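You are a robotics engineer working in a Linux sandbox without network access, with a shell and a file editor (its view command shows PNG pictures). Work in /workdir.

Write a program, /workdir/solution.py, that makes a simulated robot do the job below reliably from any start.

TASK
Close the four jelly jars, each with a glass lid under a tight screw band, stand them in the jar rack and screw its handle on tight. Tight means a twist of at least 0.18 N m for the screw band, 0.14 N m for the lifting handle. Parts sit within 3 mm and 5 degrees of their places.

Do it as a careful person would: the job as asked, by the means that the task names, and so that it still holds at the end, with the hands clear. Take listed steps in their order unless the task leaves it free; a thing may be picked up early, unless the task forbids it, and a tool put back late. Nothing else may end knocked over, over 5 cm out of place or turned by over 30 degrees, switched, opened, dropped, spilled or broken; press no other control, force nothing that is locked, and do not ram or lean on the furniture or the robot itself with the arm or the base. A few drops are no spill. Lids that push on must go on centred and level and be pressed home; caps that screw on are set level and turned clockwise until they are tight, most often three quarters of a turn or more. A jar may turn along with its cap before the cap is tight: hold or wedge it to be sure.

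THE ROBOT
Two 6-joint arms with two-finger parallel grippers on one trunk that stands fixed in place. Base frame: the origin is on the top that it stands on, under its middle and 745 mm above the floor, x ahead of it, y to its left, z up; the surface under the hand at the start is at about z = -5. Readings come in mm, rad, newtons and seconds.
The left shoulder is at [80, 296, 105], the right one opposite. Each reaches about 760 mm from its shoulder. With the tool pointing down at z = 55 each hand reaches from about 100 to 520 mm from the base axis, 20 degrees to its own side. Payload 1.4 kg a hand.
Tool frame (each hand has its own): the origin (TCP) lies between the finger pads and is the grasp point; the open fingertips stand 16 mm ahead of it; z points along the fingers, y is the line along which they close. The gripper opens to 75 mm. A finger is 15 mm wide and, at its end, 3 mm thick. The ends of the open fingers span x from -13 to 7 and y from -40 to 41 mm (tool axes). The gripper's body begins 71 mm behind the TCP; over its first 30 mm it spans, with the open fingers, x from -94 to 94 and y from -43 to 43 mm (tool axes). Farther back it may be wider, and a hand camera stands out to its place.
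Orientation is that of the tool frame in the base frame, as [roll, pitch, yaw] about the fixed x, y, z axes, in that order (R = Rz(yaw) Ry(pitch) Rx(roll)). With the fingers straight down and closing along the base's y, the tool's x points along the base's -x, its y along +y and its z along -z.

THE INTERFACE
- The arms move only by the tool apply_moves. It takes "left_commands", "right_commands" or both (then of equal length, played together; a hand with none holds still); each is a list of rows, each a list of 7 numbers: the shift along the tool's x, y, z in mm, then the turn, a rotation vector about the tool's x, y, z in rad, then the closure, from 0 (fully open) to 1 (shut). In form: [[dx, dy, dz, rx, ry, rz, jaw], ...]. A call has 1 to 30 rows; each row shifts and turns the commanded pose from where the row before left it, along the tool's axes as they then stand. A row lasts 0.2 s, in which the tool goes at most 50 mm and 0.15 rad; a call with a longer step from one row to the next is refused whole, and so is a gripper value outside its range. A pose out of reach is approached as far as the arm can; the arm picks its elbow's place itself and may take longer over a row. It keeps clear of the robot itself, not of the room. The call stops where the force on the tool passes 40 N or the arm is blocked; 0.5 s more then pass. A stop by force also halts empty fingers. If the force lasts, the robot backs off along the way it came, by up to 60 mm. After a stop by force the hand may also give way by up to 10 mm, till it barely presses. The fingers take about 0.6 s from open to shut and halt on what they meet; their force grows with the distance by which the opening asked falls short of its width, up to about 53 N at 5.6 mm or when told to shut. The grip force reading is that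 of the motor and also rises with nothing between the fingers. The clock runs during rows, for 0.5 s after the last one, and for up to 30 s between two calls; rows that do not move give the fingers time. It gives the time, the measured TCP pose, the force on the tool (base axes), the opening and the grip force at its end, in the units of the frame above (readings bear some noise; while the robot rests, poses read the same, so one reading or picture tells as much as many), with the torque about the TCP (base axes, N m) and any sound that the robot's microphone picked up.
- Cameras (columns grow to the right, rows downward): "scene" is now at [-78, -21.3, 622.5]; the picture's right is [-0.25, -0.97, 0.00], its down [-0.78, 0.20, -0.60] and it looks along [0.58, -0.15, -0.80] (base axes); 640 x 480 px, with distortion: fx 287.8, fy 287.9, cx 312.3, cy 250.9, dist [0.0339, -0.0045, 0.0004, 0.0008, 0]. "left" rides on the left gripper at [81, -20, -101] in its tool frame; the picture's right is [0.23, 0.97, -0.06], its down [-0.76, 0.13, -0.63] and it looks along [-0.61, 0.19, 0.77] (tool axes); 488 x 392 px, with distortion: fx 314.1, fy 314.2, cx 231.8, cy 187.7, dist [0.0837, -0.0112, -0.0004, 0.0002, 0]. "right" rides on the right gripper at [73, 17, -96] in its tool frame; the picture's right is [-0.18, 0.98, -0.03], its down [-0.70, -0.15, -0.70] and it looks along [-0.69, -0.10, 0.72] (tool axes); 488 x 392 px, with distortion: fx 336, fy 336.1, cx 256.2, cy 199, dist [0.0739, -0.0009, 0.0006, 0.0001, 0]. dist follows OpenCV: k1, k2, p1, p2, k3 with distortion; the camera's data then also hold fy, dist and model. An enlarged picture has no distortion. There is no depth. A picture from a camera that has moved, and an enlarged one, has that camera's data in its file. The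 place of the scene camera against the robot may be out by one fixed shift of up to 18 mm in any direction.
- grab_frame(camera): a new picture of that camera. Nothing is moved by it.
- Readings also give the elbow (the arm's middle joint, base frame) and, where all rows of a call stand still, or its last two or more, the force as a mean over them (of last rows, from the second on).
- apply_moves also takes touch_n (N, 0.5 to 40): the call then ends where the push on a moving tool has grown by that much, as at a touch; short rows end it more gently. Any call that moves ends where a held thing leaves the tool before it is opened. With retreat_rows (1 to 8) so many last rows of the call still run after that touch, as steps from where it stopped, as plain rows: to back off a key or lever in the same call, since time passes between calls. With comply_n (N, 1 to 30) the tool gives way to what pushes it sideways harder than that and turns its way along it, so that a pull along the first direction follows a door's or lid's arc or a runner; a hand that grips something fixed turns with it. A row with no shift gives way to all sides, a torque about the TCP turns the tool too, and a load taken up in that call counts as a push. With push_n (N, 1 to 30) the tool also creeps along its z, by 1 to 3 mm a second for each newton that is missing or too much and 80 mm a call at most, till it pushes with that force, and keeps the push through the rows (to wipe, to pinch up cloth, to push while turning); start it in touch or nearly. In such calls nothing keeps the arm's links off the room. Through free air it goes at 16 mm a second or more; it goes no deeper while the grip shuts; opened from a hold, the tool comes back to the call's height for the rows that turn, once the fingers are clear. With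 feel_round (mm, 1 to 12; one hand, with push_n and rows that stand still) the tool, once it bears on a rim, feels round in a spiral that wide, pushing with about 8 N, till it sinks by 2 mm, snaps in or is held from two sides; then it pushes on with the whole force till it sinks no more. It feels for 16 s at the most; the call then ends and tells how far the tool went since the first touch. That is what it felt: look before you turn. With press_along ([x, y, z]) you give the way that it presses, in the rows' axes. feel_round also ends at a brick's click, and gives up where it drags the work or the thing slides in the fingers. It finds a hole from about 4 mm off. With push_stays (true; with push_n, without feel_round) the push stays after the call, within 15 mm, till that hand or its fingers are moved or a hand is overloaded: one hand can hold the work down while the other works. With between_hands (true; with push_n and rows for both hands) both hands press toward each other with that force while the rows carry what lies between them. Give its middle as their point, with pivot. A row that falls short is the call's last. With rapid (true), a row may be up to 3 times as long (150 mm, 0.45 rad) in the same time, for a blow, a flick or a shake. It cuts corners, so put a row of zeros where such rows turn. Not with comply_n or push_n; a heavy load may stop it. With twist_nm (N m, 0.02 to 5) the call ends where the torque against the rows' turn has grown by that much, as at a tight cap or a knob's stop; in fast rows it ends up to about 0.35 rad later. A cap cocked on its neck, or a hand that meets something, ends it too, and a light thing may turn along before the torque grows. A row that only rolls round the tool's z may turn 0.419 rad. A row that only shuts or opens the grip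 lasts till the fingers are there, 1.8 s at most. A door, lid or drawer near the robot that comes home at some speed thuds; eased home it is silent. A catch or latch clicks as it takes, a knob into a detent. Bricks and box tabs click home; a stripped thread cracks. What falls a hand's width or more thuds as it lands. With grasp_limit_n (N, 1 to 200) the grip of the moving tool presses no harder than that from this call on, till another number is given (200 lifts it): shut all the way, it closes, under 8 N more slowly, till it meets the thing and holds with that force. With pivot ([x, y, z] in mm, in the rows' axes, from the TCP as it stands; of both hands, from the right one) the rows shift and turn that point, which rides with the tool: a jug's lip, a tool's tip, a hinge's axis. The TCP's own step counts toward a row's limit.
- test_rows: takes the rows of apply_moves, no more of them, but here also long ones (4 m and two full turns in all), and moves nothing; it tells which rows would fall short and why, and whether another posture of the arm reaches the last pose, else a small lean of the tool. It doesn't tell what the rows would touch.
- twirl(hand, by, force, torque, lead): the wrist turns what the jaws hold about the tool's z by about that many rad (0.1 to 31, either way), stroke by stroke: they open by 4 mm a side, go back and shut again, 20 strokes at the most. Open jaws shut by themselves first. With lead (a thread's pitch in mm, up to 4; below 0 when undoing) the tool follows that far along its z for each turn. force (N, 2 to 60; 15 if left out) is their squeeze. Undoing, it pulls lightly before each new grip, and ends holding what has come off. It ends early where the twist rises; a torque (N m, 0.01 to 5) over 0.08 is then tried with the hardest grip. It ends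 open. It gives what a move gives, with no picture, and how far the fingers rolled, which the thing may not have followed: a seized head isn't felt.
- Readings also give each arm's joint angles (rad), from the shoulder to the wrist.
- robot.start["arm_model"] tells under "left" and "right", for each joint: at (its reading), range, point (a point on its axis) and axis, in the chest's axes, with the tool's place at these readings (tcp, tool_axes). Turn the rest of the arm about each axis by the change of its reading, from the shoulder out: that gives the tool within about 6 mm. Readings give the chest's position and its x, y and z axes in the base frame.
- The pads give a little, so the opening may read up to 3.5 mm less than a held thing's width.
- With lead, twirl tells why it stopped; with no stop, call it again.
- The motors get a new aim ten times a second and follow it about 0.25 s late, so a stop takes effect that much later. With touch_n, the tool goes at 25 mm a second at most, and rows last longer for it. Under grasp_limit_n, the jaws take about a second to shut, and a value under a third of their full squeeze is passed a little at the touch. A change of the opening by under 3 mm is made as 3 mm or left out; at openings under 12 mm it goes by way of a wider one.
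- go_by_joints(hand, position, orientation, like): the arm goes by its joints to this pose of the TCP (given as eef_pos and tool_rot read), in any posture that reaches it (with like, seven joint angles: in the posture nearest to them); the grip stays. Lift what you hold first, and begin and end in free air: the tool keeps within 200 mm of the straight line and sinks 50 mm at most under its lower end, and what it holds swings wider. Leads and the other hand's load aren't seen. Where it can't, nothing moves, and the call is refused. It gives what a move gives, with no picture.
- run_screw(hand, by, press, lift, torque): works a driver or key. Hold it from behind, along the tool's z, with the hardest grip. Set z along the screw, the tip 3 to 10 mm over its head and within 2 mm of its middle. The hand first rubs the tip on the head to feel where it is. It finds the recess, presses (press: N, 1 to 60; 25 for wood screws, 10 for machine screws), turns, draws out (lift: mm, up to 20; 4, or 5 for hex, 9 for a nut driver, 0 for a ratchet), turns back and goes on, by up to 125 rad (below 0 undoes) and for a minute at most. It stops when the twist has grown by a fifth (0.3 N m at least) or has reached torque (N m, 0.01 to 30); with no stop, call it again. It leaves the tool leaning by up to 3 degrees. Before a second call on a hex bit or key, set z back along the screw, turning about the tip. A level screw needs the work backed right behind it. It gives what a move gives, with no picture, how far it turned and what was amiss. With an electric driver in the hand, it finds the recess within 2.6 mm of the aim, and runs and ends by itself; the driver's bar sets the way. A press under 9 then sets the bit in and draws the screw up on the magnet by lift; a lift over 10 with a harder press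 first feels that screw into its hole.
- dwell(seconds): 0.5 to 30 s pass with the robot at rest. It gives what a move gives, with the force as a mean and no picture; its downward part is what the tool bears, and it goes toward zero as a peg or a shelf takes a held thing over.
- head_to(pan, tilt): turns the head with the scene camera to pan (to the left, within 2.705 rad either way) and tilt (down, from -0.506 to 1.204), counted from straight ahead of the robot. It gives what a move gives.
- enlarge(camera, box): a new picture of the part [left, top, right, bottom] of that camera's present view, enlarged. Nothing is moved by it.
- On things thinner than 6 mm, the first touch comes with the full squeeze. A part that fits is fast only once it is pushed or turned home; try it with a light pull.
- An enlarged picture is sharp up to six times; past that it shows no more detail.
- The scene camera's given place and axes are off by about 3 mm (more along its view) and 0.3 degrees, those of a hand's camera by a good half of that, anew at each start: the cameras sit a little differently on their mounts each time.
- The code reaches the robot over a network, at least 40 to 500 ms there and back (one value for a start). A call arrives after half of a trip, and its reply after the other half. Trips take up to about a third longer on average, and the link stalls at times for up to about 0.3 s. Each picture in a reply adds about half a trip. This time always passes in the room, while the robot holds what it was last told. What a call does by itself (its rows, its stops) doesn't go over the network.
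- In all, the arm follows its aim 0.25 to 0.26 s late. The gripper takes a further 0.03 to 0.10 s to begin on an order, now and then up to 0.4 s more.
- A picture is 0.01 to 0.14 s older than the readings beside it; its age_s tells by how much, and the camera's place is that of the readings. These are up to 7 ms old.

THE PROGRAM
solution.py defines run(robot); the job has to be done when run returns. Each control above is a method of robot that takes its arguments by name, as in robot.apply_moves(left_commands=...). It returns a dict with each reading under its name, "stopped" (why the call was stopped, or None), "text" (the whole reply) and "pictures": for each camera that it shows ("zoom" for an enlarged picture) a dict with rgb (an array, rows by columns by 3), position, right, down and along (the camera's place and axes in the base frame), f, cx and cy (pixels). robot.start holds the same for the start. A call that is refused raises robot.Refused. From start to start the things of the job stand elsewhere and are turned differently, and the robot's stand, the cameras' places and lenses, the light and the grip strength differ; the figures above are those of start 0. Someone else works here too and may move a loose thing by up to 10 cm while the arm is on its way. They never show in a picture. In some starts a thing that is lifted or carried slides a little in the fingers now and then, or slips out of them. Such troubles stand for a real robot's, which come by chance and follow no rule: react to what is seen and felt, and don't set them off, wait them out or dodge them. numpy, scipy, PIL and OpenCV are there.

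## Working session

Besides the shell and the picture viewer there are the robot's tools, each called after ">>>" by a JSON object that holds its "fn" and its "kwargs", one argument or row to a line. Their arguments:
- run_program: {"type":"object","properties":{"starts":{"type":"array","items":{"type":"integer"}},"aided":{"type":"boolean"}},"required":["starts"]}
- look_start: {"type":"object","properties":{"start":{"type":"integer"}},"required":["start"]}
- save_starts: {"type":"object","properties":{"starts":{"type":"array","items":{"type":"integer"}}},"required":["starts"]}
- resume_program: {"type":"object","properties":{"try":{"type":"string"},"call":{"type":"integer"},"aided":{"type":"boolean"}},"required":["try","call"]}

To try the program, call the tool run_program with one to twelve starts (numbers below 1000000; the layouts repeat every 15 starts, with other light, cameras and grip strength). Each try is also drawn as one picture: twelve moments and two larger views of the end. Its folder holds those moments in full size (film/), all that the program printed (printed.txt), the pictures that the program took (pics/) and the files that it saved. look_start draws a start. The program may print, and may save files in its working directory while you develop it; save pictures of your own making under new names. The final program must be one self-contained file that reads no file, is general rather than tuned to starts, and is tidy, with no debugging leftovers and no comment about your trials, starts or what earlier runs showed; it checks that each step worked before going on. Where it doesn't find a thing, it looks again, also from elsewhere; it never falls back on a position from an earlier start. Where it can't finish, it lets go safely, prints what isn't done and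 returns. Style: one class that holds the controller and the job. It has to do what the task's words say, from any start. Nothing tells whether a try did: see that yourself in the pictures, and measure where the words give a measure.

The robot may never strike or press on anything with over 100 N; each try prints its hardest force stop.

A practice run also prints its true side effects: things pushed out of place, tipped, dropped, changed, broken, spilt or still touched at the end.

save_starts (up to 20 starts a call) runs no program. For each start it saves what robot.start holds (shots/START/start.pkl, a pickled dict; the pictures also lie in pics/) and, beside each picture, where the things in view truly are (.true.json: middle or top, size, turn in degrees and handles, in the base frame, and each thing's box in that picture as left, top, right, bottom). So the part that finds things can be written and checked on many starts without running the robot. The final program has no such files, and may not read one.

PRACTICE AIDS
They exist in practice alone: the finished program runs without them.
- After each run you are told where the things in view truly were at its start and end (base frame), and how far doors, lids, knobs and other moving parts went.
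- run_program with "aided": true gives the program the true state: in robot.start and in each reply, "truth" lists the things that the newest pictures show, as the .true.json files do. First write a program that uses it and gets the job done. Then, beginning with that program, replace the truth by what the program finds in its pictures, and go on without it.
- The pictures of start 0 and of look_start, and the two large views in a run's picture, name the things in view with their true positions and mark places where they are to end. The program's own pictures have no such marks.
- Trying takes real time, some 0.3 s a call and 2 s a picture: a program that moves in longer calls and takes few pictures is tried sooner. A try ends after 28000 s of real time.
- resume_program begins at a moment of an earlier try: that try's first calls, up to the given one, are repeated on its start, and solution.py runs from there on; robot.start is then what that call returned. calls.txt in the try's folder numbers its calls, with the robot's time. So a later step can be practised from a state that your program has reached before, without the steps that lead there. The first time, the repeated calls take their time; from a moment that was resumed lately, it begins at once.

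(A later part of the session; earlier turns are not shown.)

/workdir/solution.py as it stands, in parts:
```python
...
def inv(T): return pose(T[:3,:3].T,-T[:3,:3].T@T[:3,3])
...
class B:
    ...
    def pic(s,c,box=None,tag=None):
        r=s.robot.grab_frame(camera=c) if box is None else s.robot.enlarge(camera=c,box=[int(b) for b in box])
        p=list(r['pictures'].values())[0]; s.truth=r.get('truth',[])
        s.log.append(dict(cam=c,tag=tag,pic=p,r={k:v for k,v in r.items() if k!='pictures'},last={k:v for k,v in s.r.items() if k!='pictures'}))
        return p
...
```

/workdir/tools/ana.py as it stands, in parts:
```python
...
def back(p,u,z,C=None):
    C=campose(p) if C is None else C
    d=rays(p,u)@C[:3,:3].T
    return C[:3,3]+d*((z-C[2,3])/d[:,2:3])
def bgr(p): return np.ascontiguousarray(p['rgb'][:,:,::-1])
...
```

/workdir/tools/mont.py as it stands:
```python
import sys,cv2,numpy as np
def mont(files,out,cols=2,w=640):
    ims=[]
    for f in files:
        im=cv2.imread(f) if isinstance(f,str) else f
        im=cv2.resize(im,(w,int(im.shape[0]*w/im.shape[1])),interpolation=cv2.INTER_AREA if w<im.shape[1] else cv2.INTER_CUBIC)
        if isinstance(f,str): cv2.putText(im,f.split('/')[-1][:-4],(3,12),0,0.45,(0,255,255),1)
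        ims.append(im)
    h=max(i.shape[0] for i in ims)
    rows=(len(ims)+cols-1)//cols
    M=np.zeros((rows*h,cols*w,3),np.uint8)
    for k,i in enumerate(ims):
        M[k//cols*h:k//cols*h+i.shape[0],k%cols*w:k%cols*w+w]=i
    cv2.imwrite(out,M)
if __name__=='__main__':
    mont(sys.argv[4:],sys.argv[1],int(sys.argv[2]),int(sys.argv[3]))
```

```bash
cd /workdir && cat > dev/00_head.py <<'E'
"""Close four jelly jars, stand them in the jar rack and screw the rack's handle on.

Lengths are in mm and angles in rad.  Poses are 4 x 4 matrices, often stacked.  The world
frame has the axes of the robot's base and z = 0 on the table.
"""
import itertools
from types import SimpleNamespace

import cv2
import numpy as np
from numpy.linalg import inv, norm
from scipy.optimize import least_squares
from scipy.spatial import cKDTree
from scipy.spatial.transform import Rotation

X, Y, Z = 0, 1, 2
DEG = np.pi / 180

# The robot.
SIDES = {"left": -1, "right": 1}
JOINT_MIN = np.array([-2.583, -1.536, 0.035, -1.536, 0.25, -2.059])
JOINT_MAX = np.array([3.019, 2.059, 2.9, 1.536, 2.9, 2.059])
PARKED = np.array([0.0, -0.6, 1.15, 1.3, np.pi / 2, 0.0])
DOWN = np.diag([-1.0, 1.0, -1.0, 1.0])
FULL_OPENING = 75.0

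# The rack.
PLATE_RADIUS, PLATE_TOP = 110.0, 4.0
HOLE_PITCH = 13.25
RING_OFFSET, RING_HEIGHT = 49.5, 23.5
POST_TOP = 131.0

# Radius and height of each kind of thing.
SIZES = {"jar": (28.0, 82.0), "lid": (21.5, 15.0), "band": (26.0, 21.0), "handle": (31.0, 42.0),
         "rack": (PLATE_RADIUS, PLATE_TOP + RING_HEIGHT)}


def shift(x=0.0, y=0.0, z=0.0):
    """Translations; the arguments broadcast."""
    x, y, z = np.broadcast_arrays(x, y, z)
    pose = np.tile(np.eye(4), x.shape + (1, 1))
    pose[..., X, 3], pose[..., Y, 3], pose[..., Z, 3] = x, y, z
    return pose


def shift_to(points):
    return shift(*np.moveaxis(np.asarray(points, float), -1, 0))


def turn(axis, angle):
    """Rotations about a coordinate axis."""
    pose = np.tile(np.eye(4), np.shape(angle) + (1, 1))
    a, b = (axis + 1) % 3, (axis + 2) % 3
    pose[..., a, a] = pose[..., b, b] = np.cos(angle)
    pose[..., b, a], pose[..., a, b] = np.sin(angle), -np.sin(angle)
    return pose


def pose_of(rotation, position):
    pose = shift_to(position)
    pose[..., :3, :3] = rotation.as_matrix()
    return pose


def rotation_vector(pose):
    return Rotation.from_matrix(pose[..., :3, :3]).as_rotvec()


def origin(pose):
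    return pose[..., :3, 3]


def moved(pose, points):
    """Points (n x 3) given in each of the poses, in the poses' parent frame."""
    return np.asarray(points, float) @ np.swapaxes(pose[..., :3, :3], -1, -2) + origin(pose)[..., None, :]


def round_angles(count):
    return np.arange(count) * 2 * np.pi / count


def circle(radius, height=0.0, count=48):
    angles = round_angles(count)
    return np.stack([radius * np.cos(angles), radius * np.sin(angles), np.full(count, height)], -1)


class JarJob:
    """Controls both arms and the cameras, and does the job.  A step that fails raises RuntimeError."""

    def __init__(self, robot):
        self.robot = robot
        self.reading = robot.start
        self.random = np.random.default_rng(0)
        self.lenses = {name: self.lens(picture) for name, picture in robot.start["pictures"].items()}
        self.arms = [self.new_arm(name) for name in SIDES]
        self.scene_correction = np.eye(4)
        self.things = []
        self.rack = None
        self.clutter = np.zeros((0, 4))

    def new_arm(self, name):
        command = self.read_pose(name)
        return SimpleNamespace(
            name=name, side=SIDES[name], command=command, opening=FULL_OPENING, width=FULL_OPENING,
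            offsets=np.zeros(6), base_shift=np.zeros(3), mount=inv(command) @ self.lenses[name].given,
            load=None, load_pose=None)

    def other(self, arm):
        return self.arms[arm is self.arms[0]]

E
cat > dev/10_arm.py <<'E'
    # ---------------------------------------------------------------- kinematics

    @staticmethod
    def base(arm):
        return np.array([60.0, -300.0 * arm.side, 105.0]) + arm.base_shift

    def links(self, arm, joints):
        """World poses of upper arm, forearm, wrist and tool at true joint angles."""
        q, side = np.moveaxis(joints, -1, 0), arm.side
        upper = shift_to(self.base(arm)) @ turn(Z, side * q[0]) @ shift(20) @ turn(Y, q[1])
        fore = upper @ shift(z=264) @ turn(Y, q[2])
        wrist = fore @ shift(-60, 0, 245) @ turn(Y, q[3]) @ shift(z=73.7)
        tool = wrist @ turn(X, side * (q[4] - np.pi / 2)) @ turn(Z, side * q[5]) @ shift(44, 0, 166.6)
        return upper, fore, wrist, tool

    def solve(self, arm, poses):
        """True joint angles for world poses of the tool; NaN where there are none."""
        wrist = origin(poses @ shift(-44, 0, -166.6)) - self.base(arm)
        heading = np.arctan2(wrist[..., Y], wrist[..., X])
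        local = turn(Z, -heading) @ poses
        pitch = (np.arctan2(local[..., X, Z], local[..., Z, Z]) + 1) % (2 * np.pi) - 1
        lean = np.arcsin(np.clip(-local[..., Y, Z], -1, 1))
        roll = np.arctan2(local[..., Y, X], local[..., Y, Y])
        out = np.hypot(wrist[..., X], wrist[..., Y]) - 20 - 73.7 * np.sin(pitch)
        up = wrist[..., Z] - 73.7 * np.cos(pitch)
        upper, fore, crank = 264.0, np.hypot(60, 245), np.arctan2(60, 245)
        cosine = (out ** 2 + up ** 2 - upper ** 2 - fore ** 2) / (2 * upper * fore)
        bend = np.arccos(np.clip(cosine, -1, 1))
        shoulder = np.arctan2(out, up) - np.arctan2(fore * np.sin(bend), upper + fore * np.cos(bend))
        joints = np.stack([arm.side * heading, shoulder, bend + crank, pitch - shoulder - bend - crank,
                           np.pi / 2 + arm.side * lean, arm.side * roll], -1)
        valid = (np.abs(cosine) < 0.95) & (self.joint_room(arm, joints) > 0.015)
        return np.where(valid[..., None], joints, np.nan)

    @staticmethod
    def joint_room(arm, joints):
        motors = joints - arm.offsets
        return np.minimum(motors - JOINT_MIN, JOINT_MAX - motors).min(-1)

    def read_pose(self, name):
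        rotation = Rotation.from_euler("xyz", self.reading[name + "_tool_rot"])
        return pose_of(rotation, self.reading[name + "_eef_pos"])

    def joints(self, arm):
        """True joint angles now.  The third of the seven readings belongs to no joint."""
        return np.delete(self.reading[arm.name + "_joint angles"], 2) + arm.offsets

    def tool(self, arm):
        return self.links(arm, self.joints(arm))[-1]

    # ---------------------------------------------------------------- moving

    def play(self, arm, joints, **options):
        """Drive through rows of true joint angles; returns why the robot stopped, if it did."""
        commands = shift_to(-arm.base_shift) @ self.links(arm, joints - arm.offsets)[-1]
        for first in range(0, len(commands), 30):
            part = commands[first:first + 30]
            steps = inv(np.concatenate([[arm.command], part[:-1]])) @ part
            arm.command = part[-1]
            stopped = self.send(arm, np.hstack([origin(steps), rotation_vector(steps)]), **options)
            if stopped:
                return stopped
        return None

    def send(self, arm, steps, **options):
        rows = [[*map(float, step), float(1 - arm.opening / FULL_OPENING)] for step in steps]
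        self.reading = self.robot.apply_moves(**{arm.name + "_commands": rows}, **options)
        arm.width = self.reading[arm.name + "_grip_width"]
        if self.reading["stopped"]:
            arm.command = self.read_pose(arm.name)
        return self.reading["stopped"]

    def follow(self, arm, joints):
        stopped = self.play(arm, joints)
        if stopped:
            raise RuntimeError(f"the {arm.name} arm was stopped ({stopped})")

    def rows_along(self, arm, corners, speed):
        """Rows along a chain of joint positions, easing in and out; speed 1 is the robot's limit."""
        rows = []
        for start, end in zip(corners[:-1], corners[1:]):
            share = np.linspace(0, 1, 41)
            poses = self.links(arm, start + share[:, None] * (end - start))[-1]
            steps = inv(poses[:-1]) @ poses[1:]
            effort = np.maximum(norm(origin(steps), axis=1) / 50, norm(rotation_vector(steps), axis=1) / 0.15)
            clock = np.concatenate([[0], np.cumsum(effort / speed + 1e-6)])
            ticks = np.linspace(0, clock[-1], int(clock[-1]) + 2)
            ticks = np.sort([*ticks[1:], 0.3 * ticks[1], ticks[-1] - 0.3 * ticks[1]])
            rows.extend(start + np.interp(ticks, clock, share)[:, None] * (end - start))
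        return np.array(rows)

E
cat > dev/x_survey.py <<'E'
    @staticmethod
    def lens(picture):
        axes = Rotation.from_matrix(np.transpose([picture["right"], picture["down"], picture["along"]]))
        return SimpleNamespace(given=pose_of(axes, picture["position"]))

def run(robot):
    import pickle
    j=JarJob(robot); log=[]
    for swing in (0,1.6):
        for a in j.arms:
            q=j.joints(a); g=PARKED.copy(); g[0]=-swing; v=g.copy(); v[0]=q[0]
            j.follow(a,j.rows_along(a,[q,v,g],.9)); print(np.round(j.joints(a)-g,3),j.reading['t'])
        for pan in (-.8,0,.8):
            j.reading=robot.head_to(pan=pan,tilt=1.0)
            n=list(j.reading.get('pictures',{}))
            r=j.reading if n else robot.grab_frame(camera='scene')
            log.append(dict(pic=r['pictures']['scene'],truth=r.get('truth'),q=[j.joints(a) for a in j.arms]))
    print(n)
    pickle.dump(log,open('log.pkl','wb'))
E
cat dev/00_head.py dev/10_arm.py dev/x_survey.py > solution.py
```

```text
(no output)
```

>>> {"fn": "run_program", "kwargs": {
  "starts": [4],
  "aided": true
}}

```text
start 4: the program ran to its end; ended at 26 s after 16 calls; force stops 0; side effects: none; picture: runs/012_start4/film.png
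truly, at the start (base frame, mm): jar rack middle [352.0, -196.0, 64.0], turned 81.0 degrees; quince jelly jar middle [167.0, 6.0, 40.0], turned 95.0 degrees; quince jelly jar middle [255.0, 80.0, 40.0], turned -70.0 degrees; glass lid middle [405.0, -698.0, 6.0], turned 39.0 degrees; quince jelly jar middle [194.0, 138.0, 40.0], turned 60.0 degrees; glass lid middle [197.0, -525.0, 6.0], turned -144.0 degrees; quince jelly jar middle [379.0, 42.0, 40.0], turned -95.0 degrees; screw band middle [267.0, -675.0, 9.0], turned -45.0 degrees; screw band middle [400.0, -504.0, 9.0], turned 6.0 degrees; screw band middle [423.0, -416.0, 9.0], turned -167.0 degrees; screw band middle [171.0, -607.0, 9.0], turned -3.0 degrees; lifting handle middle [313.0, 178.0, 9.0], turned -77.0 degrees; water bath pot middle [634.0, 276.0, 90.0], turned -112.0 degrees; leaflet middle [671.0, -186.0, 131.0], turned -82.0 degrees; copper preserving pan middle [682.0, -627.0, 52.0], turned -54.0 degrees
truly, at the end (base frame, mm): jar rack middle [352.0, -196.0, 64.0], turned 81.0 degrees; quince jelly jar middle [167.0, 6.0, 40.0], turned 95.0 degrees; quince jelly jar middle [255.0, 80.0, 40.0], turned -70.0 degrees; quince jelly jar middle [194.0, 138.0, 40.0], turned 60.0 degrees; quince jelly jar middle [379.0, 42.0, 40.0], turned -95.0 degrees
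[-0.023  0.001  0.    -0.001 -0.021 -0.005] 3.6
[-0.014  0.001  0.     0.    -0.016 -0.002] 7.3
[0.019 0.    0.    0.002 0.019 0.005] 16.1
[ 0.027 -0.004  0.005 -0.007  0.024  0.003] 20.2
[]
```

```bash
cd /workdir && python tools/mont.py tmp/m.png 3 560 runs/012_start4/pics/*.png; sed -i 's/^PARKED = .*/PARKED = np.array([0.0, -0.55, 1.52, 0.85, np.pi \/ 2, 0.0])/' dev/00_head.py;  cat dev/00_head.py dev/10_arm.py dev/x_survey.py > solution.py
```

```text
(no output)
```

View /workdir/tmp/m.png

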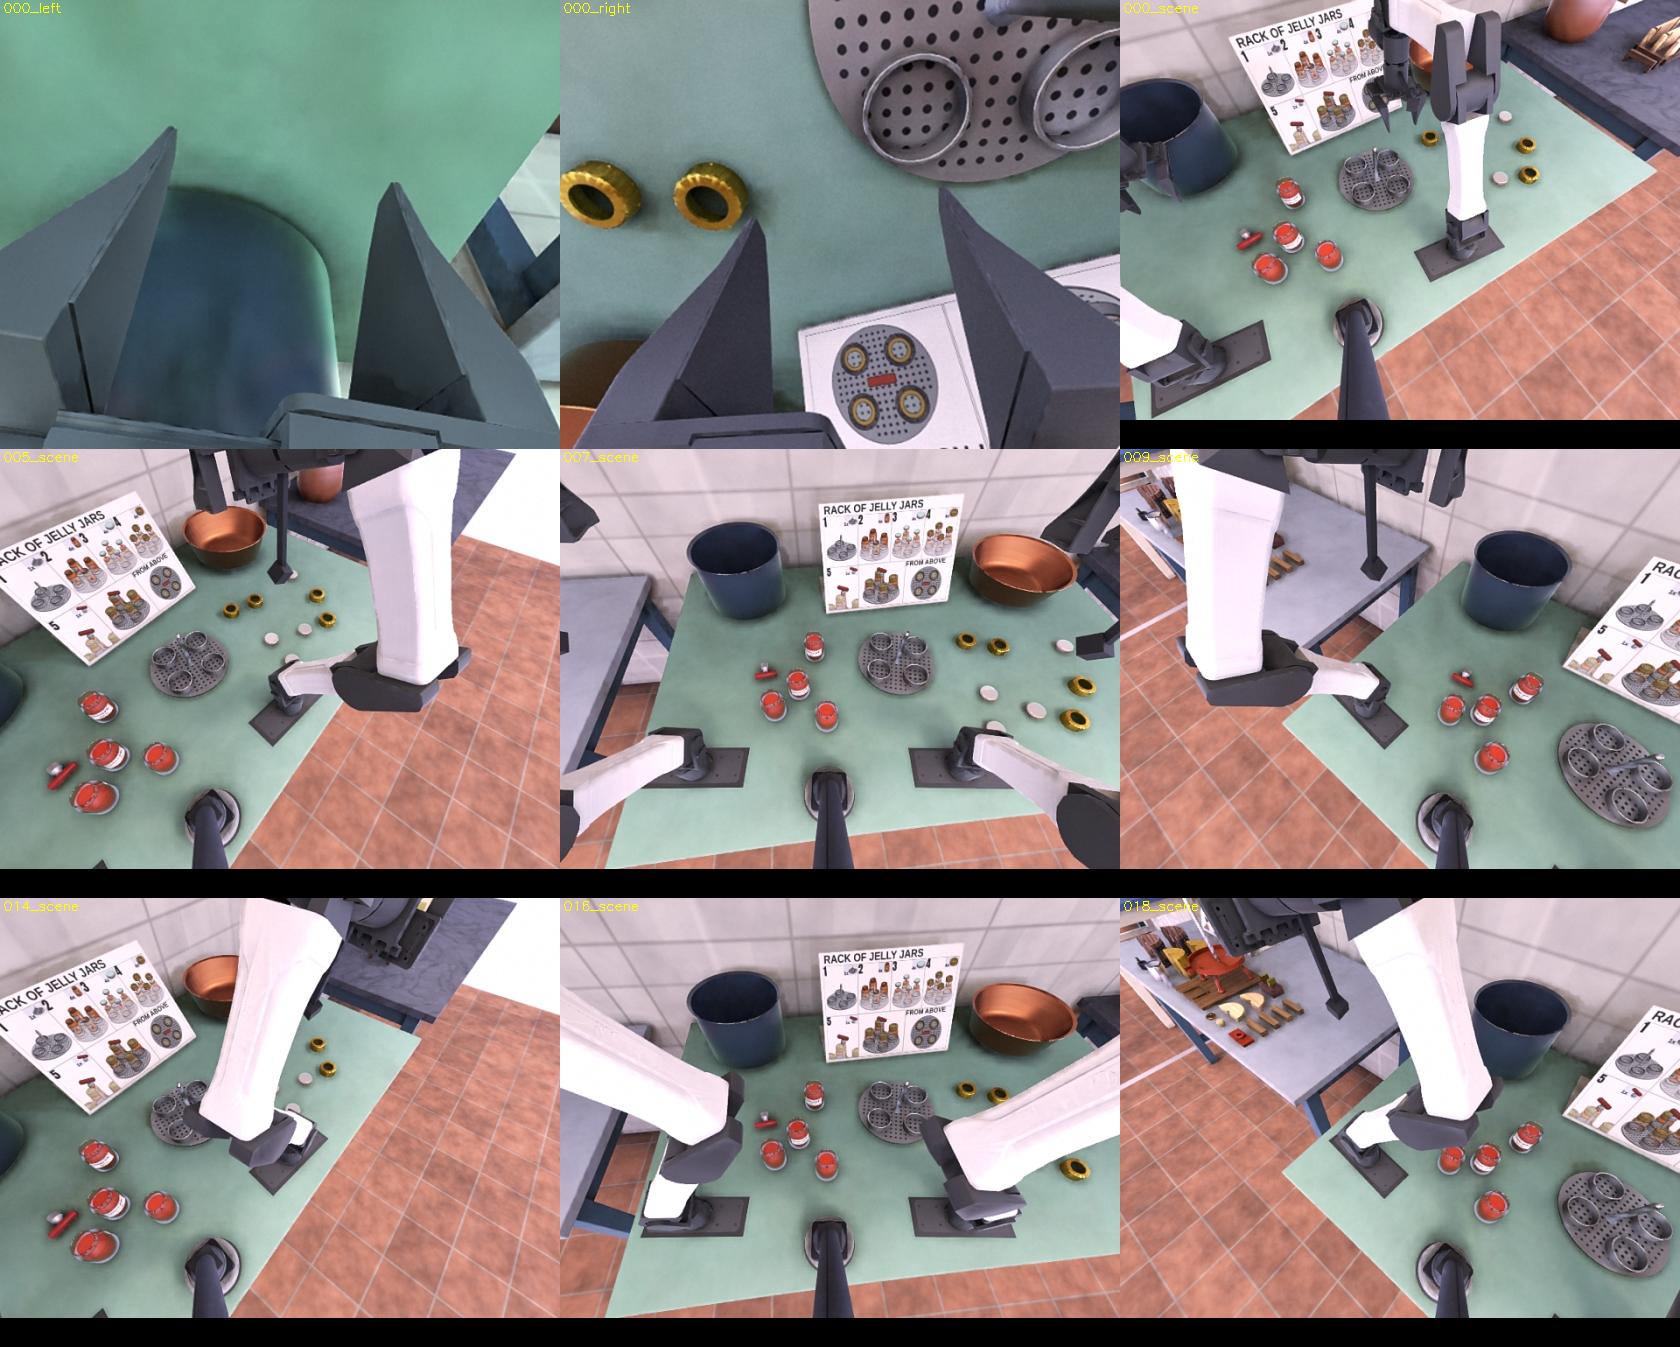

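```bash
cd /workdir && cat runs/010_start4/pics/073_right.json; echo; cat runs/010_start4/pics/074_zoom.json; echo; cat > tmp/c.py <<'E'
import sys; sys.path.insert(0,'tools')
from ana import *
L=load('012_start4'); p=L[1]['pic']
k=640/560
for u in [(748-560,749-449),(745-560,787-449),(640-560,790-449),(908-560,748-449),(915-560,785-449),(1018-560,783-449),(805-560,795-449),(855-560,795-449),(830-560,768-449)]:
    print(back(p,np.array(u)*k,10))
V=pickle.load(open('tmp/views.pkl','rb'))
import collections; print(collections.Counter(v[0] for v in V))
ims=[]
for t in ('post','jar','jartop','lid','band2'):
    vs=[v for v in V if v[0]==t]; ims+=[bgr(v[1]) for v in vs[::max(1,len(vs)//3)][:3]]
mont(ims,'tmp/m.png',5,330)
E
python tmp/c.py
```

```text
{"position": [90.9, 75.7, 202.9], "right": [0.6592, 0.7519, 0.0077], "down": [0.6002, -0.5324, 0.597], "along": [0.453, -0.3889, -0.8022], "f": 276.6, "cx": 240.4, "cy": 201.9, "fy": 276.1, "dist": [0.0218, -0.0022, -0.0027, -0.0013, 0], "model": "radial", "age_s": 0.083}
{"position": [90.9, 75.7, 203.0], "right": [0.6593, 0.7518, 0.0076], "down": [0.6005, -0.5326, 0.5966], "along": [0.4525, -0.3887, -0.8026], "f": 605.2, "cx": 228.2, "cy": 183.1, "age_s": 0.07}
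[[ 90.6  187.51  10.  ]]
[[  8.73 179.7   10.  ]]
[[  5.99 402.54  10.  ]]
[[  91.95 -191.6    10.  ]]
[[  11.69 -192.57   10.  ]]
[[  17.56 -417.6    10.  ]]
[[-8.01 48.11 10.  ]]
[[ -8.31 -59.66  10.  ]]
[[46.79 -6.09 10.  ]]
Counter({'band': 5, 'lid': 5, 'band2': 5, 'rack': 4, 'post': 4, 'jar': 4, 'jartop': 4, 'held': 4, 'pre': 2, 'handle': 1})
```

View /workdir/tmp/m.png

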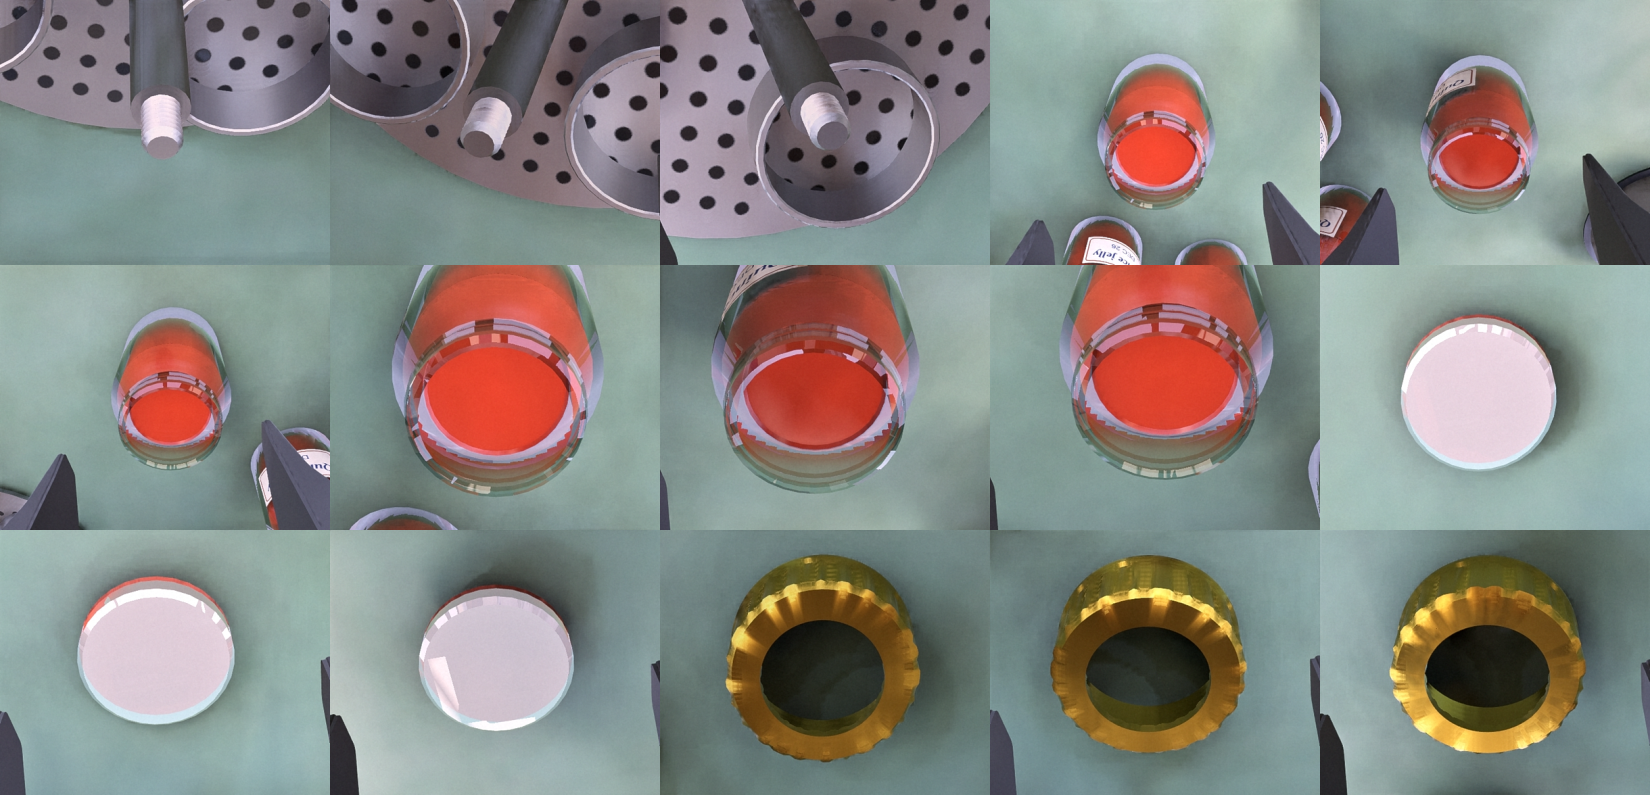

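```bash
cd /workdir && python - <<'E'
import re
s=open('dev/00_head.py').read()
s=s.replace('JOINT_MIN = np.array([-2.583, -1.536, 0.035,','JOINT_MIN = np.array([-2.583, -1.536, 0.6,')
s=re.sub(r'PARKED = .*','PARKED = np.array([0.0, -0.55, 1.52, 0.55, np.pi / 2, 0.0])',s)
s=s.replace('''            offsets=np.zeros(6), base_shift=np.zeros(3), mount=inv(command) @ self.lenses[name].given,
            load=None, load_pose=None)''','''            offsets=np.zeros(6), base_shift=np.zeros(3), given_mount=mount, mount=mount, load=None, load_pose=None)''')
s=s.replace('''        command = self.read_pose(name)
''','''        command = self.read_pose(name)
        mount = inv(command) @ self.lenses[name].given
''')
s=s.replace('self.scene_correction = np.eye(4)','self.scene_shift = np.zeros(3)')
open('dev/00_head.py','w').write(s)
E
cat > dev/10_arm.py <<'E'
    # ---------------------------------------------------------------- kinematics

    @staticmethod
    def base(arm):
        return np.array([60.0, -300.0 * arm.side, 105.0]) + arm.base_shift

    def links(self, arm, joints):
        """World poses of upper arm, forearm, wrist and tool at these joint angles."""
        q, side = np.moveaxis(joints, -1, 0), arm.side
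        upper = shift_to(self.base(arm)) @ turn(Z, side * q[0]) @ shift(20) @ turn(Y, q[1])
        fore = upper @ shift(z=264) @ turn(Y, q[2])
        wrist = fore @ shift(-60, 0, 245) @ turn(Y, q[3]) @ shift(z=73.7)
        tool = wrist @ turn(X, side * (q[4] - np.pi / 2)) @ turn(Z, side * q[5]) @ shift(44, 0, 166.6)
        return upper, fore, wrist, tool

    def angles(self, arm, poses):
        """Joint angles for world poses of the tool, without regard to their limits."""
        wrist = origin(poses @ shift(-44, 0, -166.6)) - self.base(arm)
        heading = np.arctan2(wrist[..., Y], wrist[..., X])
        local = turn(Z, -heading) @ poses
        pitch = (np.arctan2(local[..., X, Z], local[..., Z, Z]) + 1) % (2 * np.pi) - 1
        lean = np.arcsin(np.clip(-local[..., Y, Z], -1, 1))
        roll = np.arctan2(local[..., Y, X], local[..., Y, Y])
        out = np.hypot(wrist[..., X], wrist[..., Y]) - 20 - 73.7 * np.sin(pitch)
        up = wrist[..., Z] - 73.7 * np.cos(pitch)
        upper, fore, crank = 264.0, np.hypot(60, 245), np.arctan2(60, 245)
        bend = np.arccos(np.clip((out ** 2 + up ** 2 - upper ** 2 - fore ** 2) / (2 * upper * fore), -1, 1))
        shoulder = np.arctan2(out, up) - np.arctan2(fore * np.sin(bend), upper + fore * np.cos(bend))
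        return np.stack([arm.side * heading, shoulder, bend + crank, pitch - shoulder - bend - crank,
                         np.pi / 2 + arm.side * lean, arm.side * roll], -1)

    def solve(self, arm, poses):
        """True joint angles for world poses of the tool; NaN where they are out of reach."""
        joints = self.angles(arm, poses)
        return np.where(self.joint_room(arm, joints)[..., None] > 0.015, joints, np.nan)

    @staticmethod
    def joint_room(arm, joints):
        motors = joints - arm.offsets
        return np.minimum(motors - JOINT_MIN, JOINT_MAX - motors).min(-1)

    def read_pose(self, name):
        rotation = Rotation.from_euler("xyz", self.reading[name + "_tool_rot"])
        return pose_of(rotation, self.reading[name + "_eef_pos"])

    def joints(self, arm, read_pose=None):
        """True joint angles, now or where the motors read that pose."""
        read_pose = self.read_pose(arm.name) if read_pose is None else read_pose
        return self.angles(arm, shift_to(arm.base_shift) @ read_pose) + arm.offsets

    def tool(self, arm, read_pose=None):
        """True world pose of the tool, now or where the motors read that pose."""
        return self.links(arm, self.joints(arm, read_pose))[-1]

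    # ---------------------------------------------------------------- moving

    def send(self, arm, steps, **options):
        """One call of apply_moves; returns why the robot stopped, if it did."""
        rows = [[*map(float, step), float(1 - arm.opening / FULL_OPENING)] for step in steps]
        self.reading = self.robot.apply_moves(**{arm.name + "_commands": rows}, **options)
        arm.width = self.reading[arm.name + "_grip_width"]
        if self.reading["stopped"]:
            arm.command = self.read_pose(arm.name)
        return self.reading["stopped"]

    def play(self, arm, joints, **options):
        """Drive through rows of true joint angles; returns why the robot stopped, if it did."""
        commands = shift_to(-arm.base_shift) @ self.links(arm, joints - arm.offsets)[-1]
        for first in range(0, len(commands), 30):
            part = commands[first:first + 30]
            steps = inv(np.concatenate([[arm.command], part[:-1]])) @ part
            arm.command = part[-1]
            stopped = self.send(arm, np.hstack([origin(steps), rotation_vector(steps)]), **options)
            if stopped:
                return stopped
        return None

    def timed(self, arm, path, speed):
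        """Rows along a finely sampled path of joint angles, eased at both ends; speed 1 is the limit."""
        poses = self.links(arm, path)[-1]
        steps = inv(poses[:-1]) @ poses[1:]
        effort = np.maximum(norm(origin(steps), axis=1) / 50, norm(rotation_vector(steps), axis=1) / 0.15)
        clock = np.concatenate([[0], np.cumsum(effort / speed + 1e-6)])
        ticks = np.linspace(0, clock[-1], int(clock[-1]) + 2)
        ticks = np.sort([*ticks[1:], 0.3 * ticks[1], ticks[-1] - 0.3 * ticks[1]])
        return np.stack([np.interp(ticks, clock, column) for column in path.T], -1)

    def follow(self, arm, legs, speed):
        stopped = self.play(arm, np.concatenate([self.timed(arm, leg, speed) for leg in legs]))
        if stopped:
            raise RuntimeError(f"the {arm.name} arm was stopped ({stopped})")

    def straight(self, arm, goal, speed=0.4):
        """Move the tool along a straight line."""
        start = self.tool(arm, arm.command)
        step, share = inv(start) @ goal, np.linspace(0, 1, 21)[:, None]
        poses = start @ pose_of(Rotation.from_rotvec(share * rotation_vector(step)), share * origin(step))
        path = self.angles(arm, poses)
        if self.joint_room(arm, path).min() < -0.04 or np.abs(np.diff(path, axis=0)).max() > 0.3:
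            raise RuntimeError(f"a straight move is out of the {arm.name} arm's reach")
        self.follow(arm, [path], speed)

    def settle(self, arm, goal, within=0.4):
        """Move to a pose in free air and take out what the soft joints fall short."""
        self.straight(arm, goal)
        for _ in range(3):
            error = inv(goal) @ self.tool(arm)
            if norm(origin(error)) < within and norm(rotation_vector(error)) < 2 * within * DEG:
                break
            arm.command = self.read_pose(arm.name)
            self.straight(arm, goal)

    def set_fingers(self, arm, opening, force=200):
        arm.opening = min(opening, FULL_OPENING)
        self.send(arm, np.zeros((2, 6)), grasp_limit_n=force)

    def park(self, arm):
        if np.abs(self.joints(arm) - PARKED).max() > 0.2:
            self.travel(arm, PARKED)

E
cat > dev/20_plan.py <<'E'
    # ---------------------------------------------------------------- keeping clear

    @staticmethod
    def hand_spheres(arm, width):
        """Rows of x, y, z and radius that fill the hand, in the tool frame; the fingers come first."""
        finger = [(3, 2, 12, 4), (2, 4, 0, 6), (-11, 4, -2, 5), (1, 6, -15, 7), (-23, 6, -16, 7), (0, 9, -32, 9),
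                  (-18, 9, -32, 9), (-36, 9, -32, 9), (-3, 11, -56, 12), (-30, 11, -56, 12), (-54, 11, -56, 12)]
        spheres = [(x, side * (width / 2 + y), z, r) for x, y, z, r in finger for side in (-1, 1)]
        spheres += [(x, y, -88, 22) for x in (-75, -44, -13) for y in (-23, 23)]
        spheres += [(-44, 0, -130, 38), (-44, 0, -167, 42)]
        camera = origin(arm.mount) + (8, 0, -11)
        return np.array(spheres + [(*camera, 20), (20, camera[Y] / 2, -115, 13), (50, camera[Y], -115, 13)])

    @staticmethod
    def thing_spheres(thing):
        """Rows of x, y, z and radius that fill a thing, in its own frame."""
        if thing.kind == "handle":
            return np.array([(0, 0, 10, 14), (0, -22, 34, 9), (0, 0, 34, 9), (0, 22, 34, 9)], float)
        size = min(thing.height / 2, 13)
        rings = [circle(thing.radius - size + 1, z, 6) for z in {size, thing.height / 2, thing.height - size}]
        return np.insert(np.concatenate(rings), 3, size, axis=1)

    def spheres(self, arm, joints, width=None, load=None):
        """World centres and radii of spheres that fill load, hand and arm, and how many may graze the table."""
        upper, fore, wrist, tool = self.links(arm, joints)
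        hand = self.hand_spheres(arm, arm.width if width is None else width)
        thing, held = load or (arm.load, arm.load_pose)
        grazing = 16
        if thing:
            carried = self.thing_spheres(thing)
            hand = np.vstack([np.column_stack([moved(held, carried[:, :3]), carried[:, 3]]), hand])
            grazing += len(carried)
        parts = [(tool, hand), (wrist, np.array([(-42, 0, 0, 38), (-25, 0, -40, 42), (0, 0, -74, 45)])),
                 (fore, np.array([(-60, 0, z, 42) for z in (40, 95, 145, 195)])),
                 (upper, np.array([(0, 0, 205, 42), (0, 0, 264, 52)]))]
        centres = np.concatenate([moved(frame, rows[:, :3]) for frame, rows in parts], -2)
        return centres, np.concatenate([rows[:, 3] for _, rows in parts]), grazing

    def obstacles(self, ignore=()):
        """Upright cylinders, as rows of x, y, radius and top, round everything on the table."""
        middle = (self.arms[0].base_shift + self.arms[1].base_shift)[:2] / 2
        rows = [(*(middle - (15, 0)), 42, 620), (*middle, 58, 45)]
        for arm in self.arms:
            x, y, _ = self.base(arm)
            rows += [(x + 5, y, 55, 160), (x - 5, y - 70, 55, 22), (x - 5, y + 70, 55, 22)]
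        left_out = [*ignore, *(arm.load for arm in self.arms)]
        for thing in self.things:
            if not any(thing is other for other in left_out):
                x, y, z = self.middle(thing)
                standing = abs(thing.pose[Z, Z]) > 0.9
                radius = thing.radius if standing else np.hypot(thing.radius, thing.height / 2)
                rows.append((x, y, radius, z + thing.height / 2 if standing else 2 * z))
        x, y, _ = origin(self.rack)
        rows += [(x, y, PLATE_RADIUS, PLATE_TOP + RING_HEIGHT), (x, y, 7, POST_TOP)]
        return np.vstack([rows, self.clutter])

    def clearance(self, arm, joints, ignore=(), width=None, load=None, others_joints=PARKED, grazing=True):
        """Least distance from load, hand and arm to anything else, for each row of joint angles."""
        centres, radii, low = self.spheres(arm, joints, width, load)
        cylinders = self.obstacles(ignore)
        aside = np.hypot(centres[..., None, X] - cylinders[:, 0], centres[..., None, Y] - cylinders[:, 1])
        aside, above = aside - cylinders[:, 2], centres[..., None, Z] - cylinders[:, 3]
        gaps = np.where((aside > 0) & (above > 0), np.hypot(aside, above), np.maximum(aside, above)).min(-1)
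        gaps = np.minimum(gaps, centres[..., Z] + 25 * grazing * (np.arange(len(radii)) < low))
        other_centres, other_radii, _ = self.spheres(self.other(arm), others_joints, load=(None, None))
        distances, nearest = cKDTree(other_centres).query(centres, k=6)
        return (np.minimum(gaps, (distances - other_radii[nearest]).min(-1)) - radii).min(-1)

    def strain(self, arm, poses, **scene):
        """How awkward each candidate is; its poses lie along the last axis of the stack.  inf: impossible."""
        joints = self.solve(arm, poses)
        possible = np.isfinite(joints).all((-1, -2))
        cost = np.full(possible.shape, np.inf)
        if possible.any():
            joints = joints[possible]
            gap = self.clearance(arm, joints, **scene).min(-1)
            room = self.joint_room(arm, joints).min(-1)
            wrist = ((joints[..., 4] - np.pi / 2) ** 2 + 0.25 * joints[..., 5] ** 2).mean(-1)
            cost[possible] = (np.where(gap > 1, (np.maximum(22 - gap, 0) / 6) ** 2, np.inf)
                              + (np.maximum(0.12 - room, 0) / 0.05) ** 2 + wrist)
        return cost

    def waypoints(self, arm, joints):
        """Joint angles of poses above and behind a pose, to pass through on the way to or from it."""
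        pose = self.links(arm, joints)[-1]
        plane = shift_to(origin(pose)) @ turn(Z, arm.side * joints[0])
        up, back, pitch = np.array(list(itertools.product((0, 30, 60, 100, 150, 220), (0, 60, 150),
                                                          (0, 0.2, 0.4, 0.7)))).T
        found = self.solve(arm, plane @ shift(-back, 0, up) @ turn(Y, -pitch) @ inv(plane) @ pose)[1:]
        return np.vstack([joints, found[np.isfinite(found[:, 0])]])

    def travel(self, arm, goal, margin=25.0):
        """Go to joint angles or a pose by a short way that keeps clear of everything."""
        goal = self.solve(arm, goal) if goal.ndim == 2 else goal
        if np.isnan(goal).any():
            raise RuntimeError(f"a pose is out of the {arm.name} arm's reach")
        start = self.joints(arm, arm.command)
        scene = dict(others_joints=self.joints(self.other(arm)), grazing=False)
        ends = np.array([start, goal])
        end_gaps, end_points = self.clearance(arm, ends, **scene), origin(self.links(arm, ends)[-1])
        levers = np.array([400, 400, 350, 250, 200, 100])

        def crowding(first, last):
            path = np.linspace(first, last, int(norm((last - first) * levers) / 20) + 2)
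            gaps = self.clearance(arm, path, **scene)
            from_ends = norm(origin(self.links(arm, path)[-1])[:, None] - end_points, axis=-1)
            wanted = np.minimum(margin, (end_gaps + 0.2 * from_ends).min(-1))
            if (gaps < np.minimum(wanted - 3, wanted / 2)).any():
                return np.inf
            return 4 * np.maximum(wanted - gaps, 0).max() ** 2

        def tipping(joints):
            if not arm.load:
                return np.zeros(len(joints))
            return 3000 * (1 - (self.links(arm, joints)[-1] @ arm.load_pose)[:, Z, Z]) * (arm.load.kind == "jar")

        outs, ins = self.waypoints(arm, start), self.waypoints(arm, goal)
        lengths = ((norm((outs - start) * levers, axis=1) + tipping(outs))[:, None]
                   + norm((outs[:, None] - ins) * levers, axis=2) * 0.9
                   + norm((ins - goal) * levers, axis=1) + tipping(ins))
        out_costs, in_costs, best, corners = {}, {}, np.inf, None
        for i, j in zip(*np.unravel_index(np.argsort(lengths, axis=None), lengths.shape)):
            if lengths[i, j] >= best:
                break
            if i not in out_costs:
                out_costs[i] = crowding(start, outs[i])
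            if j not in in_costs:
                in_costs[j] = crowding(ins[j], goal)
            cost = lengths[i, j] + out_costs[i] + in_costs[j]
            if cost < best and (cost := cost + crowding(outs[i], ins[j])) < best:
                best, corners = cost, [start] + [outs[i]] * int(i > 0) + [ins[j]] * int(j > 0) + [goal]
        if corners is None:
            raise RuntimeError(f"there is no free way for the {arm.name} arm")
        self.follow(arm, [np.linspace(a, b, 41) for a, b in zip(corners, corners[1:])], 0.7 if arm.load else 0.88)

E
cat > dev/30_cam.py <<'E'
    # ---------------------------------------------------------------- cameras

    @staticmethod
    def lens(picture):
        """A picture with its camera's data; the camera's pose is as the robot gives it."""
        axes = Rotation.from_matrix(np.transpose([picture["right"], picture["down"], picture["along"]]))
        given = pose_of(axes, picture["position"])
        return SimpleNamespace(
            rgb=picture["rgb"], size=np.array(picture["rgb"].shape[1::-1]), given=given, pose=given,
            focal=np.array([picture["f"], picture.get("fy", picture["f"])]),
            centre=np.array([picture["cx"], picture["cy"]]),
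            distortion=np.array(picture.get("dist", np.zeros(5)), float))

    @staticmethod
    def project(view, points):
        local = (points - origin(view.pose)) @ view.pose[:3, :3]
        x, y = np.moveaxis(local[..., :2] / np.maximum(local[..., 2:], 1), -1, 0)
        k1, k2, p1, p2, _ = view.distortion
        r2 = np.minimum(x * x + y * y, 2.5)
        scale = 1 + k1 * r2 + k2 * r2 * r2 + np.clip(2 * (p1 * y + p2 * x), -0.1, 0.1)
        return view.centre + view.focal * np.stack([x * scale + p2 * r2, y * scale + p1 * r2], -1)

    @staticmethod
    def unproject(view, pixels, height):
        """Where the rays through pixels meet the level plane at that height."""
        flat = ((np.asarray(pixels, float) - view.centre) / view.focal).reshape(-1, 1, 2)
        flat = cv2.undistortPoints(flat, np.eye(3), view.distortion)[:, 0]
        rays = np.insert(flat, 2, 1, axis=1) @ view.pose[:3, :3].T
        return origin(view.pose) + rays * (height - view.pose[Z, 3]) / np.minimum(rays[:, 2:], -1e-3)

    @staticmethod
    def sample(image, pixels):
        pixels = np.clip(pixels, -9, 9999).astype(np.float32)
        return cv2.remap(image, pixels, None, cv2.INTER_LINEAR, borderMode=cv2.BORDER_REPLICATE)

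    def place_camera(self, view, arm):
        """Set a view's true world pose from the one given for it."""
        if arm:
            view.pose = self.tool(arm, view.given @ inv(arm.given_mount)) @ arm.mount
        else:
            view.pose = shift_to(self.scene_shift) @ view.given
        view.arm = arm
        return view

    def look(self, arm=None, point=None, radius=None):
        """A picture from a hand's camera or else the head's, enlarged to a ball round a point if one is given."""
        name = arm.name if arm else "scene"
        whole = self.lenses[name]
        if arm:
            whole.given = self.read_pose(name) @ arm.given_mount
        if point is not None:
            self.place_camera(whole, arm)
            ball = np.concatenate([np.roll(circle(radius, count=12), k, axis=1) for k in range(3)])
            pixels = self.project(whole, point + ball)
            half = np.clip((np.ptp(pixels, axis=0) / whole.size).max(), 1 / 6, 1) * whole.size / 2
            middle = np.clip((pixels.min(0) + pixels.max(0)) / 2, half, whole.size - half)
            if half[0] < 0.46 * whole.size[0]:
                box = [int(value) for value in (*(middle - half), *(middle + half))]
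                return self.place_camera(self.lens(self.robot.enlarge(camera=name, box=box)["pictures"]["zoom"]), arm)
        view = self.lens(self.robot.grab_frame(camera=name)["pictures"][name])
        whole.given = view.given
        return self.place_camera(view, arm)

    def turn_head(self, pan):
        self.reading = self.robot.head_to(pan=float(pan), tilt=0.95)
        return self.look()

    @staticmethod
    def log_colours(view, blur=0.7):
        return np.log(cv2.GaussianBlur(view.rgb.astype(np.float32), (0, 0), blur) + 8)

    # ---------------------------------------------------------------- the rack as a calibration target

    def plate_holes(self, view, centre):
        """Places of round dark spots, on the level plane through a point near the rack."""
        steps = np.arange(-170, 170, 0.5)
        plane = np.dstack([*np.meshgrid(steps, steps), np.zeros((len(steps),) * 2)]) + centre
        image = np.log(self.sample(view.rgb.mean(2, dtype=np.float32), self.project(view, plane)) + 8)
        ticks = np.arange(-11, 12) * 0.5
        hole = np.clip(np.hypot(*np.meshgrid(ticks, ticks)) - 2.5, 0, 1).astype(np.float32)
        match = np.pad(cv2.matchTemplate(image, hole, cv2.TM_CCOEFF_NORMED), 11)
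        depth = np.pad(cv2.matchTemplate(image, hole, cv2.TM_CCOEFF), 11) / (hole.var() * hole.size)
        i, j = np.nonzero((match == cv2.dilate(match, np.ones((11, 11)))) & (match > 0.72) & (depth > 0.2))
        fine = [self.peak_offset(match[i, j - 1], match[i, j], match[i, j + 1]),
                self.peak_offset(match[i - 1, j], match[i, j], match[i + 1, j])]
        return plane[i, j, :2] + 0.5 * np.transpose(fine)

    @staticmethod
    def peak_offset(before, peak, after):
        return 0.5 * (before - after) / np.minimum(before + after - 2 * peak, -1e-6)

    @staticmethod
    def lattice(spots):
        """The largest set of spots on one square grid, and their whole-number places on it."""
        tree = cKDTree(spots)
        pairs = tree.query_pairs(1.2 * HOLE_PITCH, output_type="ndarray")
        best = (spots[:0], spots[:0])
        if len(pairs) < 12:
            return best
        sides = spots[pairs[:, 0]] - spots[pairs[:, 1]]
        angle = np.angle(np.exp(4j * np.arctan2(sides[:, Y], sides[:, X])).sum()) / 4
        padded = np.insert(spots, 2, 1, axis=1)
        for seed in np.argsort(-tree.query_ball_point(spots, 2.3 * HOLE_PITCH, return_length=True))[:4]:
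            grid = (spots - spots[seed]) @ turn(Z, angle)[:2, :2] / np.median(norm(sides, axis=1))
            for reach in (2.3, 3.5, 5, 7, 10, 15, 15):
                good = (np.abs(grid - grid.round()).max(1) < (0.25 if reach < 10 else 0.12))
                good &= norm(grid, axis=1) < reach
                if good.sum() < 5:
                    break
                warp = cv2.findHomography(spots[good], grid[good].round())[0] if good.sum() > 14 else None
                if warp is None:
                    grid = padded @ np.linalg.lstsq(padded[good], grid[good].round(), rcond=None)[0]
                else:
                    grid = cv2.perspectiveTransform(spots[None], warp)[0]
            if good.sum() > len(best[0]):
                best = (spots[good], grid[good].round())
        return best

    def see_rack(self, view, guess):
        """World pose of the middle of the rack's plate, turned as near the guess as may be, or None."""
        spots, grid = self.lattice(self.plate_holes(view, origin(guess)))
        warp = cv2.findHomography(grid, spots)[0] if len(spots) >= 25 else None
        if warp is None:
            return None
        greenness = self.log_colours(view) @ np.float32([-0.6, 1, -0.4])
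        middles = np.array(list(itertools.product(range(-8, 9), repeat=2)))
        rims = []
        for radius in (PLATE_RADIUS - 4, PLATE_RADIUS + 5):
            rim = cv2.perspectiveTransform(circle(radius / HOLE_PITCH, count=60)[:, :2] + middles[:, None], warp)
            rims.append(self.sample(greenness, self.project(view, np.insert(rim, 2, guess[Z, 3], axis=2))))
        squares = ((grid - middles[:, None]) ** 2).sum(-1)
        scores = np.clip((rims[1] - rims[0]) / 0.1, 0, 1).sum(1) - 3 * ((squares > 53) | (squares < 1)).sum(1)
        second, first = np.argsort(scores)[-2:]
        if scores[first] < max(8, scores[second] + 3):
            return None
        holes = np.insert((grid - middles[first]) * HOLE_PITCH, 2, 0, axis=1)
        rays = moved(inv(view.pose), np.insert(spots, 2, guess[Z, 3], axis=1))
        rays = rays[:, :2] / rays[:, 2:]
        _, rotation, position = cv2.solvePnP(holes, rays, np.eye(3), None, flags=cv2.SOLVEPNP_IPPE)
        for _ in range(2):
            misses = norm(cv2.projectPoints(holes, rotation, position, np.eye(3), None)[0][:, 0] - rays, axis=1)
            good = misses <= 2.5 * np.median(misses)
            rotation, position = cv2.solvePnPRefineLM(holes[good], rays[good], np.eye(3), None, rotation, position)
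        poses = view.pose @ pose_of(Rotation.from_rotvec(rotation.ravel()), position.ravel()) @ turn(Z, round_angles(4))
        pose = poses[np.argmax(poses[:, :3, X] @ guess[:3, X])]
        return pose if pose[Z, Z] > 0.95 else None

    def viewpoints(self, arm, point, distances, gap):
        """Joint angles from which a hand's camera sees a point ahead of its fingers, and how good each is."""
        count = 30000
        slope, spin = self.random.uniform(0, 1.05, count), self.random.uniform(-np.pi, np.pi, (2, count))
        distance = self.random.uniform(*distances, count)
        gaze = shift_to(point) @ turn(Z, spin[0]) @ turn(Y, slope) @ DOWN @ turn(Z, spin[1]) @ shift(z=-distance)
        poses = gaze @ inv(shift_to(origin(arm.mount)) @ turn(Y, -30 * DEG))
        joints = self.solve(arm, poses)
        fit = (self.joint_room(arm, joints) > 0.08) & (np.abs(joints[:, 4] - np.pi / 2) < 0.55)
        chosen = np.flatnonzero(fit & (poses[:, Z, Z] < -0.6))[:500]
        chosen = chosen[self.clearance(arm, joints[chosen], grazing=False) > gap]
        return joints[chosen], np.cos(slope[chosen]) * distances[0] / distance[chosen]

    def calibrate(self, arm):
        """Find an arm's joint offsets, its base and its camera's mount from views of the rack."""
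        tried, sightings = [], []
        while len(sightings) < 7 and len(tried) < 14:
            joints, merit = self.viewpoints(arm, origin(self.rack), (220, 520), 30 if sightings else 60)
            if not len(joints):
                break
            if tried:
                merit = merit * norm((joints[:, None] - tried) * (1, 1, 1, 1, 2, 1), axis=2).min(1)
            tried.append(joints[np.argmax(merit)])
            self.travel(arm, tried[-1], margin=35 if sightings else 60)
            view = self.look(arm, origin(self.rack), 125 if sightings else 175)
            seen = self.see_rack(view, self.rack)
            if seen is not None:
                sightings.append((view.given @ inv(arm.given_mount), inv(view.pose) @ seen))
                misses = self.fit_arm(arm, sightings)
                if len(sightings) > 3 and misses.max() > 8:
                    del sightings[np.argmax(misses)]
                    self.fit_arm(arm, sightings)
        if len(sightings) < 4:
            raise RuntimeError(f"the {arm.name} camera doesn't find the rack")

    def fit_arm(self, arm, sightings):
        """Fit an arm's errors to sightings of the rack; returns how badly each agrees."""
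        read_poses, racks = map(np.array, zip(*sightings))
        spreads = np.concatenate([np.array([0.5, 0.8, 0.8, 4, 4, 4]) * DEG, [15, 15, 12], [1.5] * 3, [0.2 * DEG] * 3])

        def misses(values):
            errors = values * spreads
            arm.offsets, arm.base_shift = errors[:6], errors[6:9]
            arm.mount = arm.given_mount @ pose_of(Rotation.from_rotvec(errors[12:]), errors[9:12])
            miss = inv(self.rack) @ self.tool(arm, read_poses) @ arm.mount @ racks
            return np.hstack([origin(miss) / 0.5, rotation_vector(miss) / (0.15 * DEG)])

        fitted = least_squares(lambda values: np.append(misses(values), values), np.zeros(15),
                               loss="soft_l1", f_scale=3)
        return norm(misses(fitted.x), axis=1)

E
```

```text
(no output)
```

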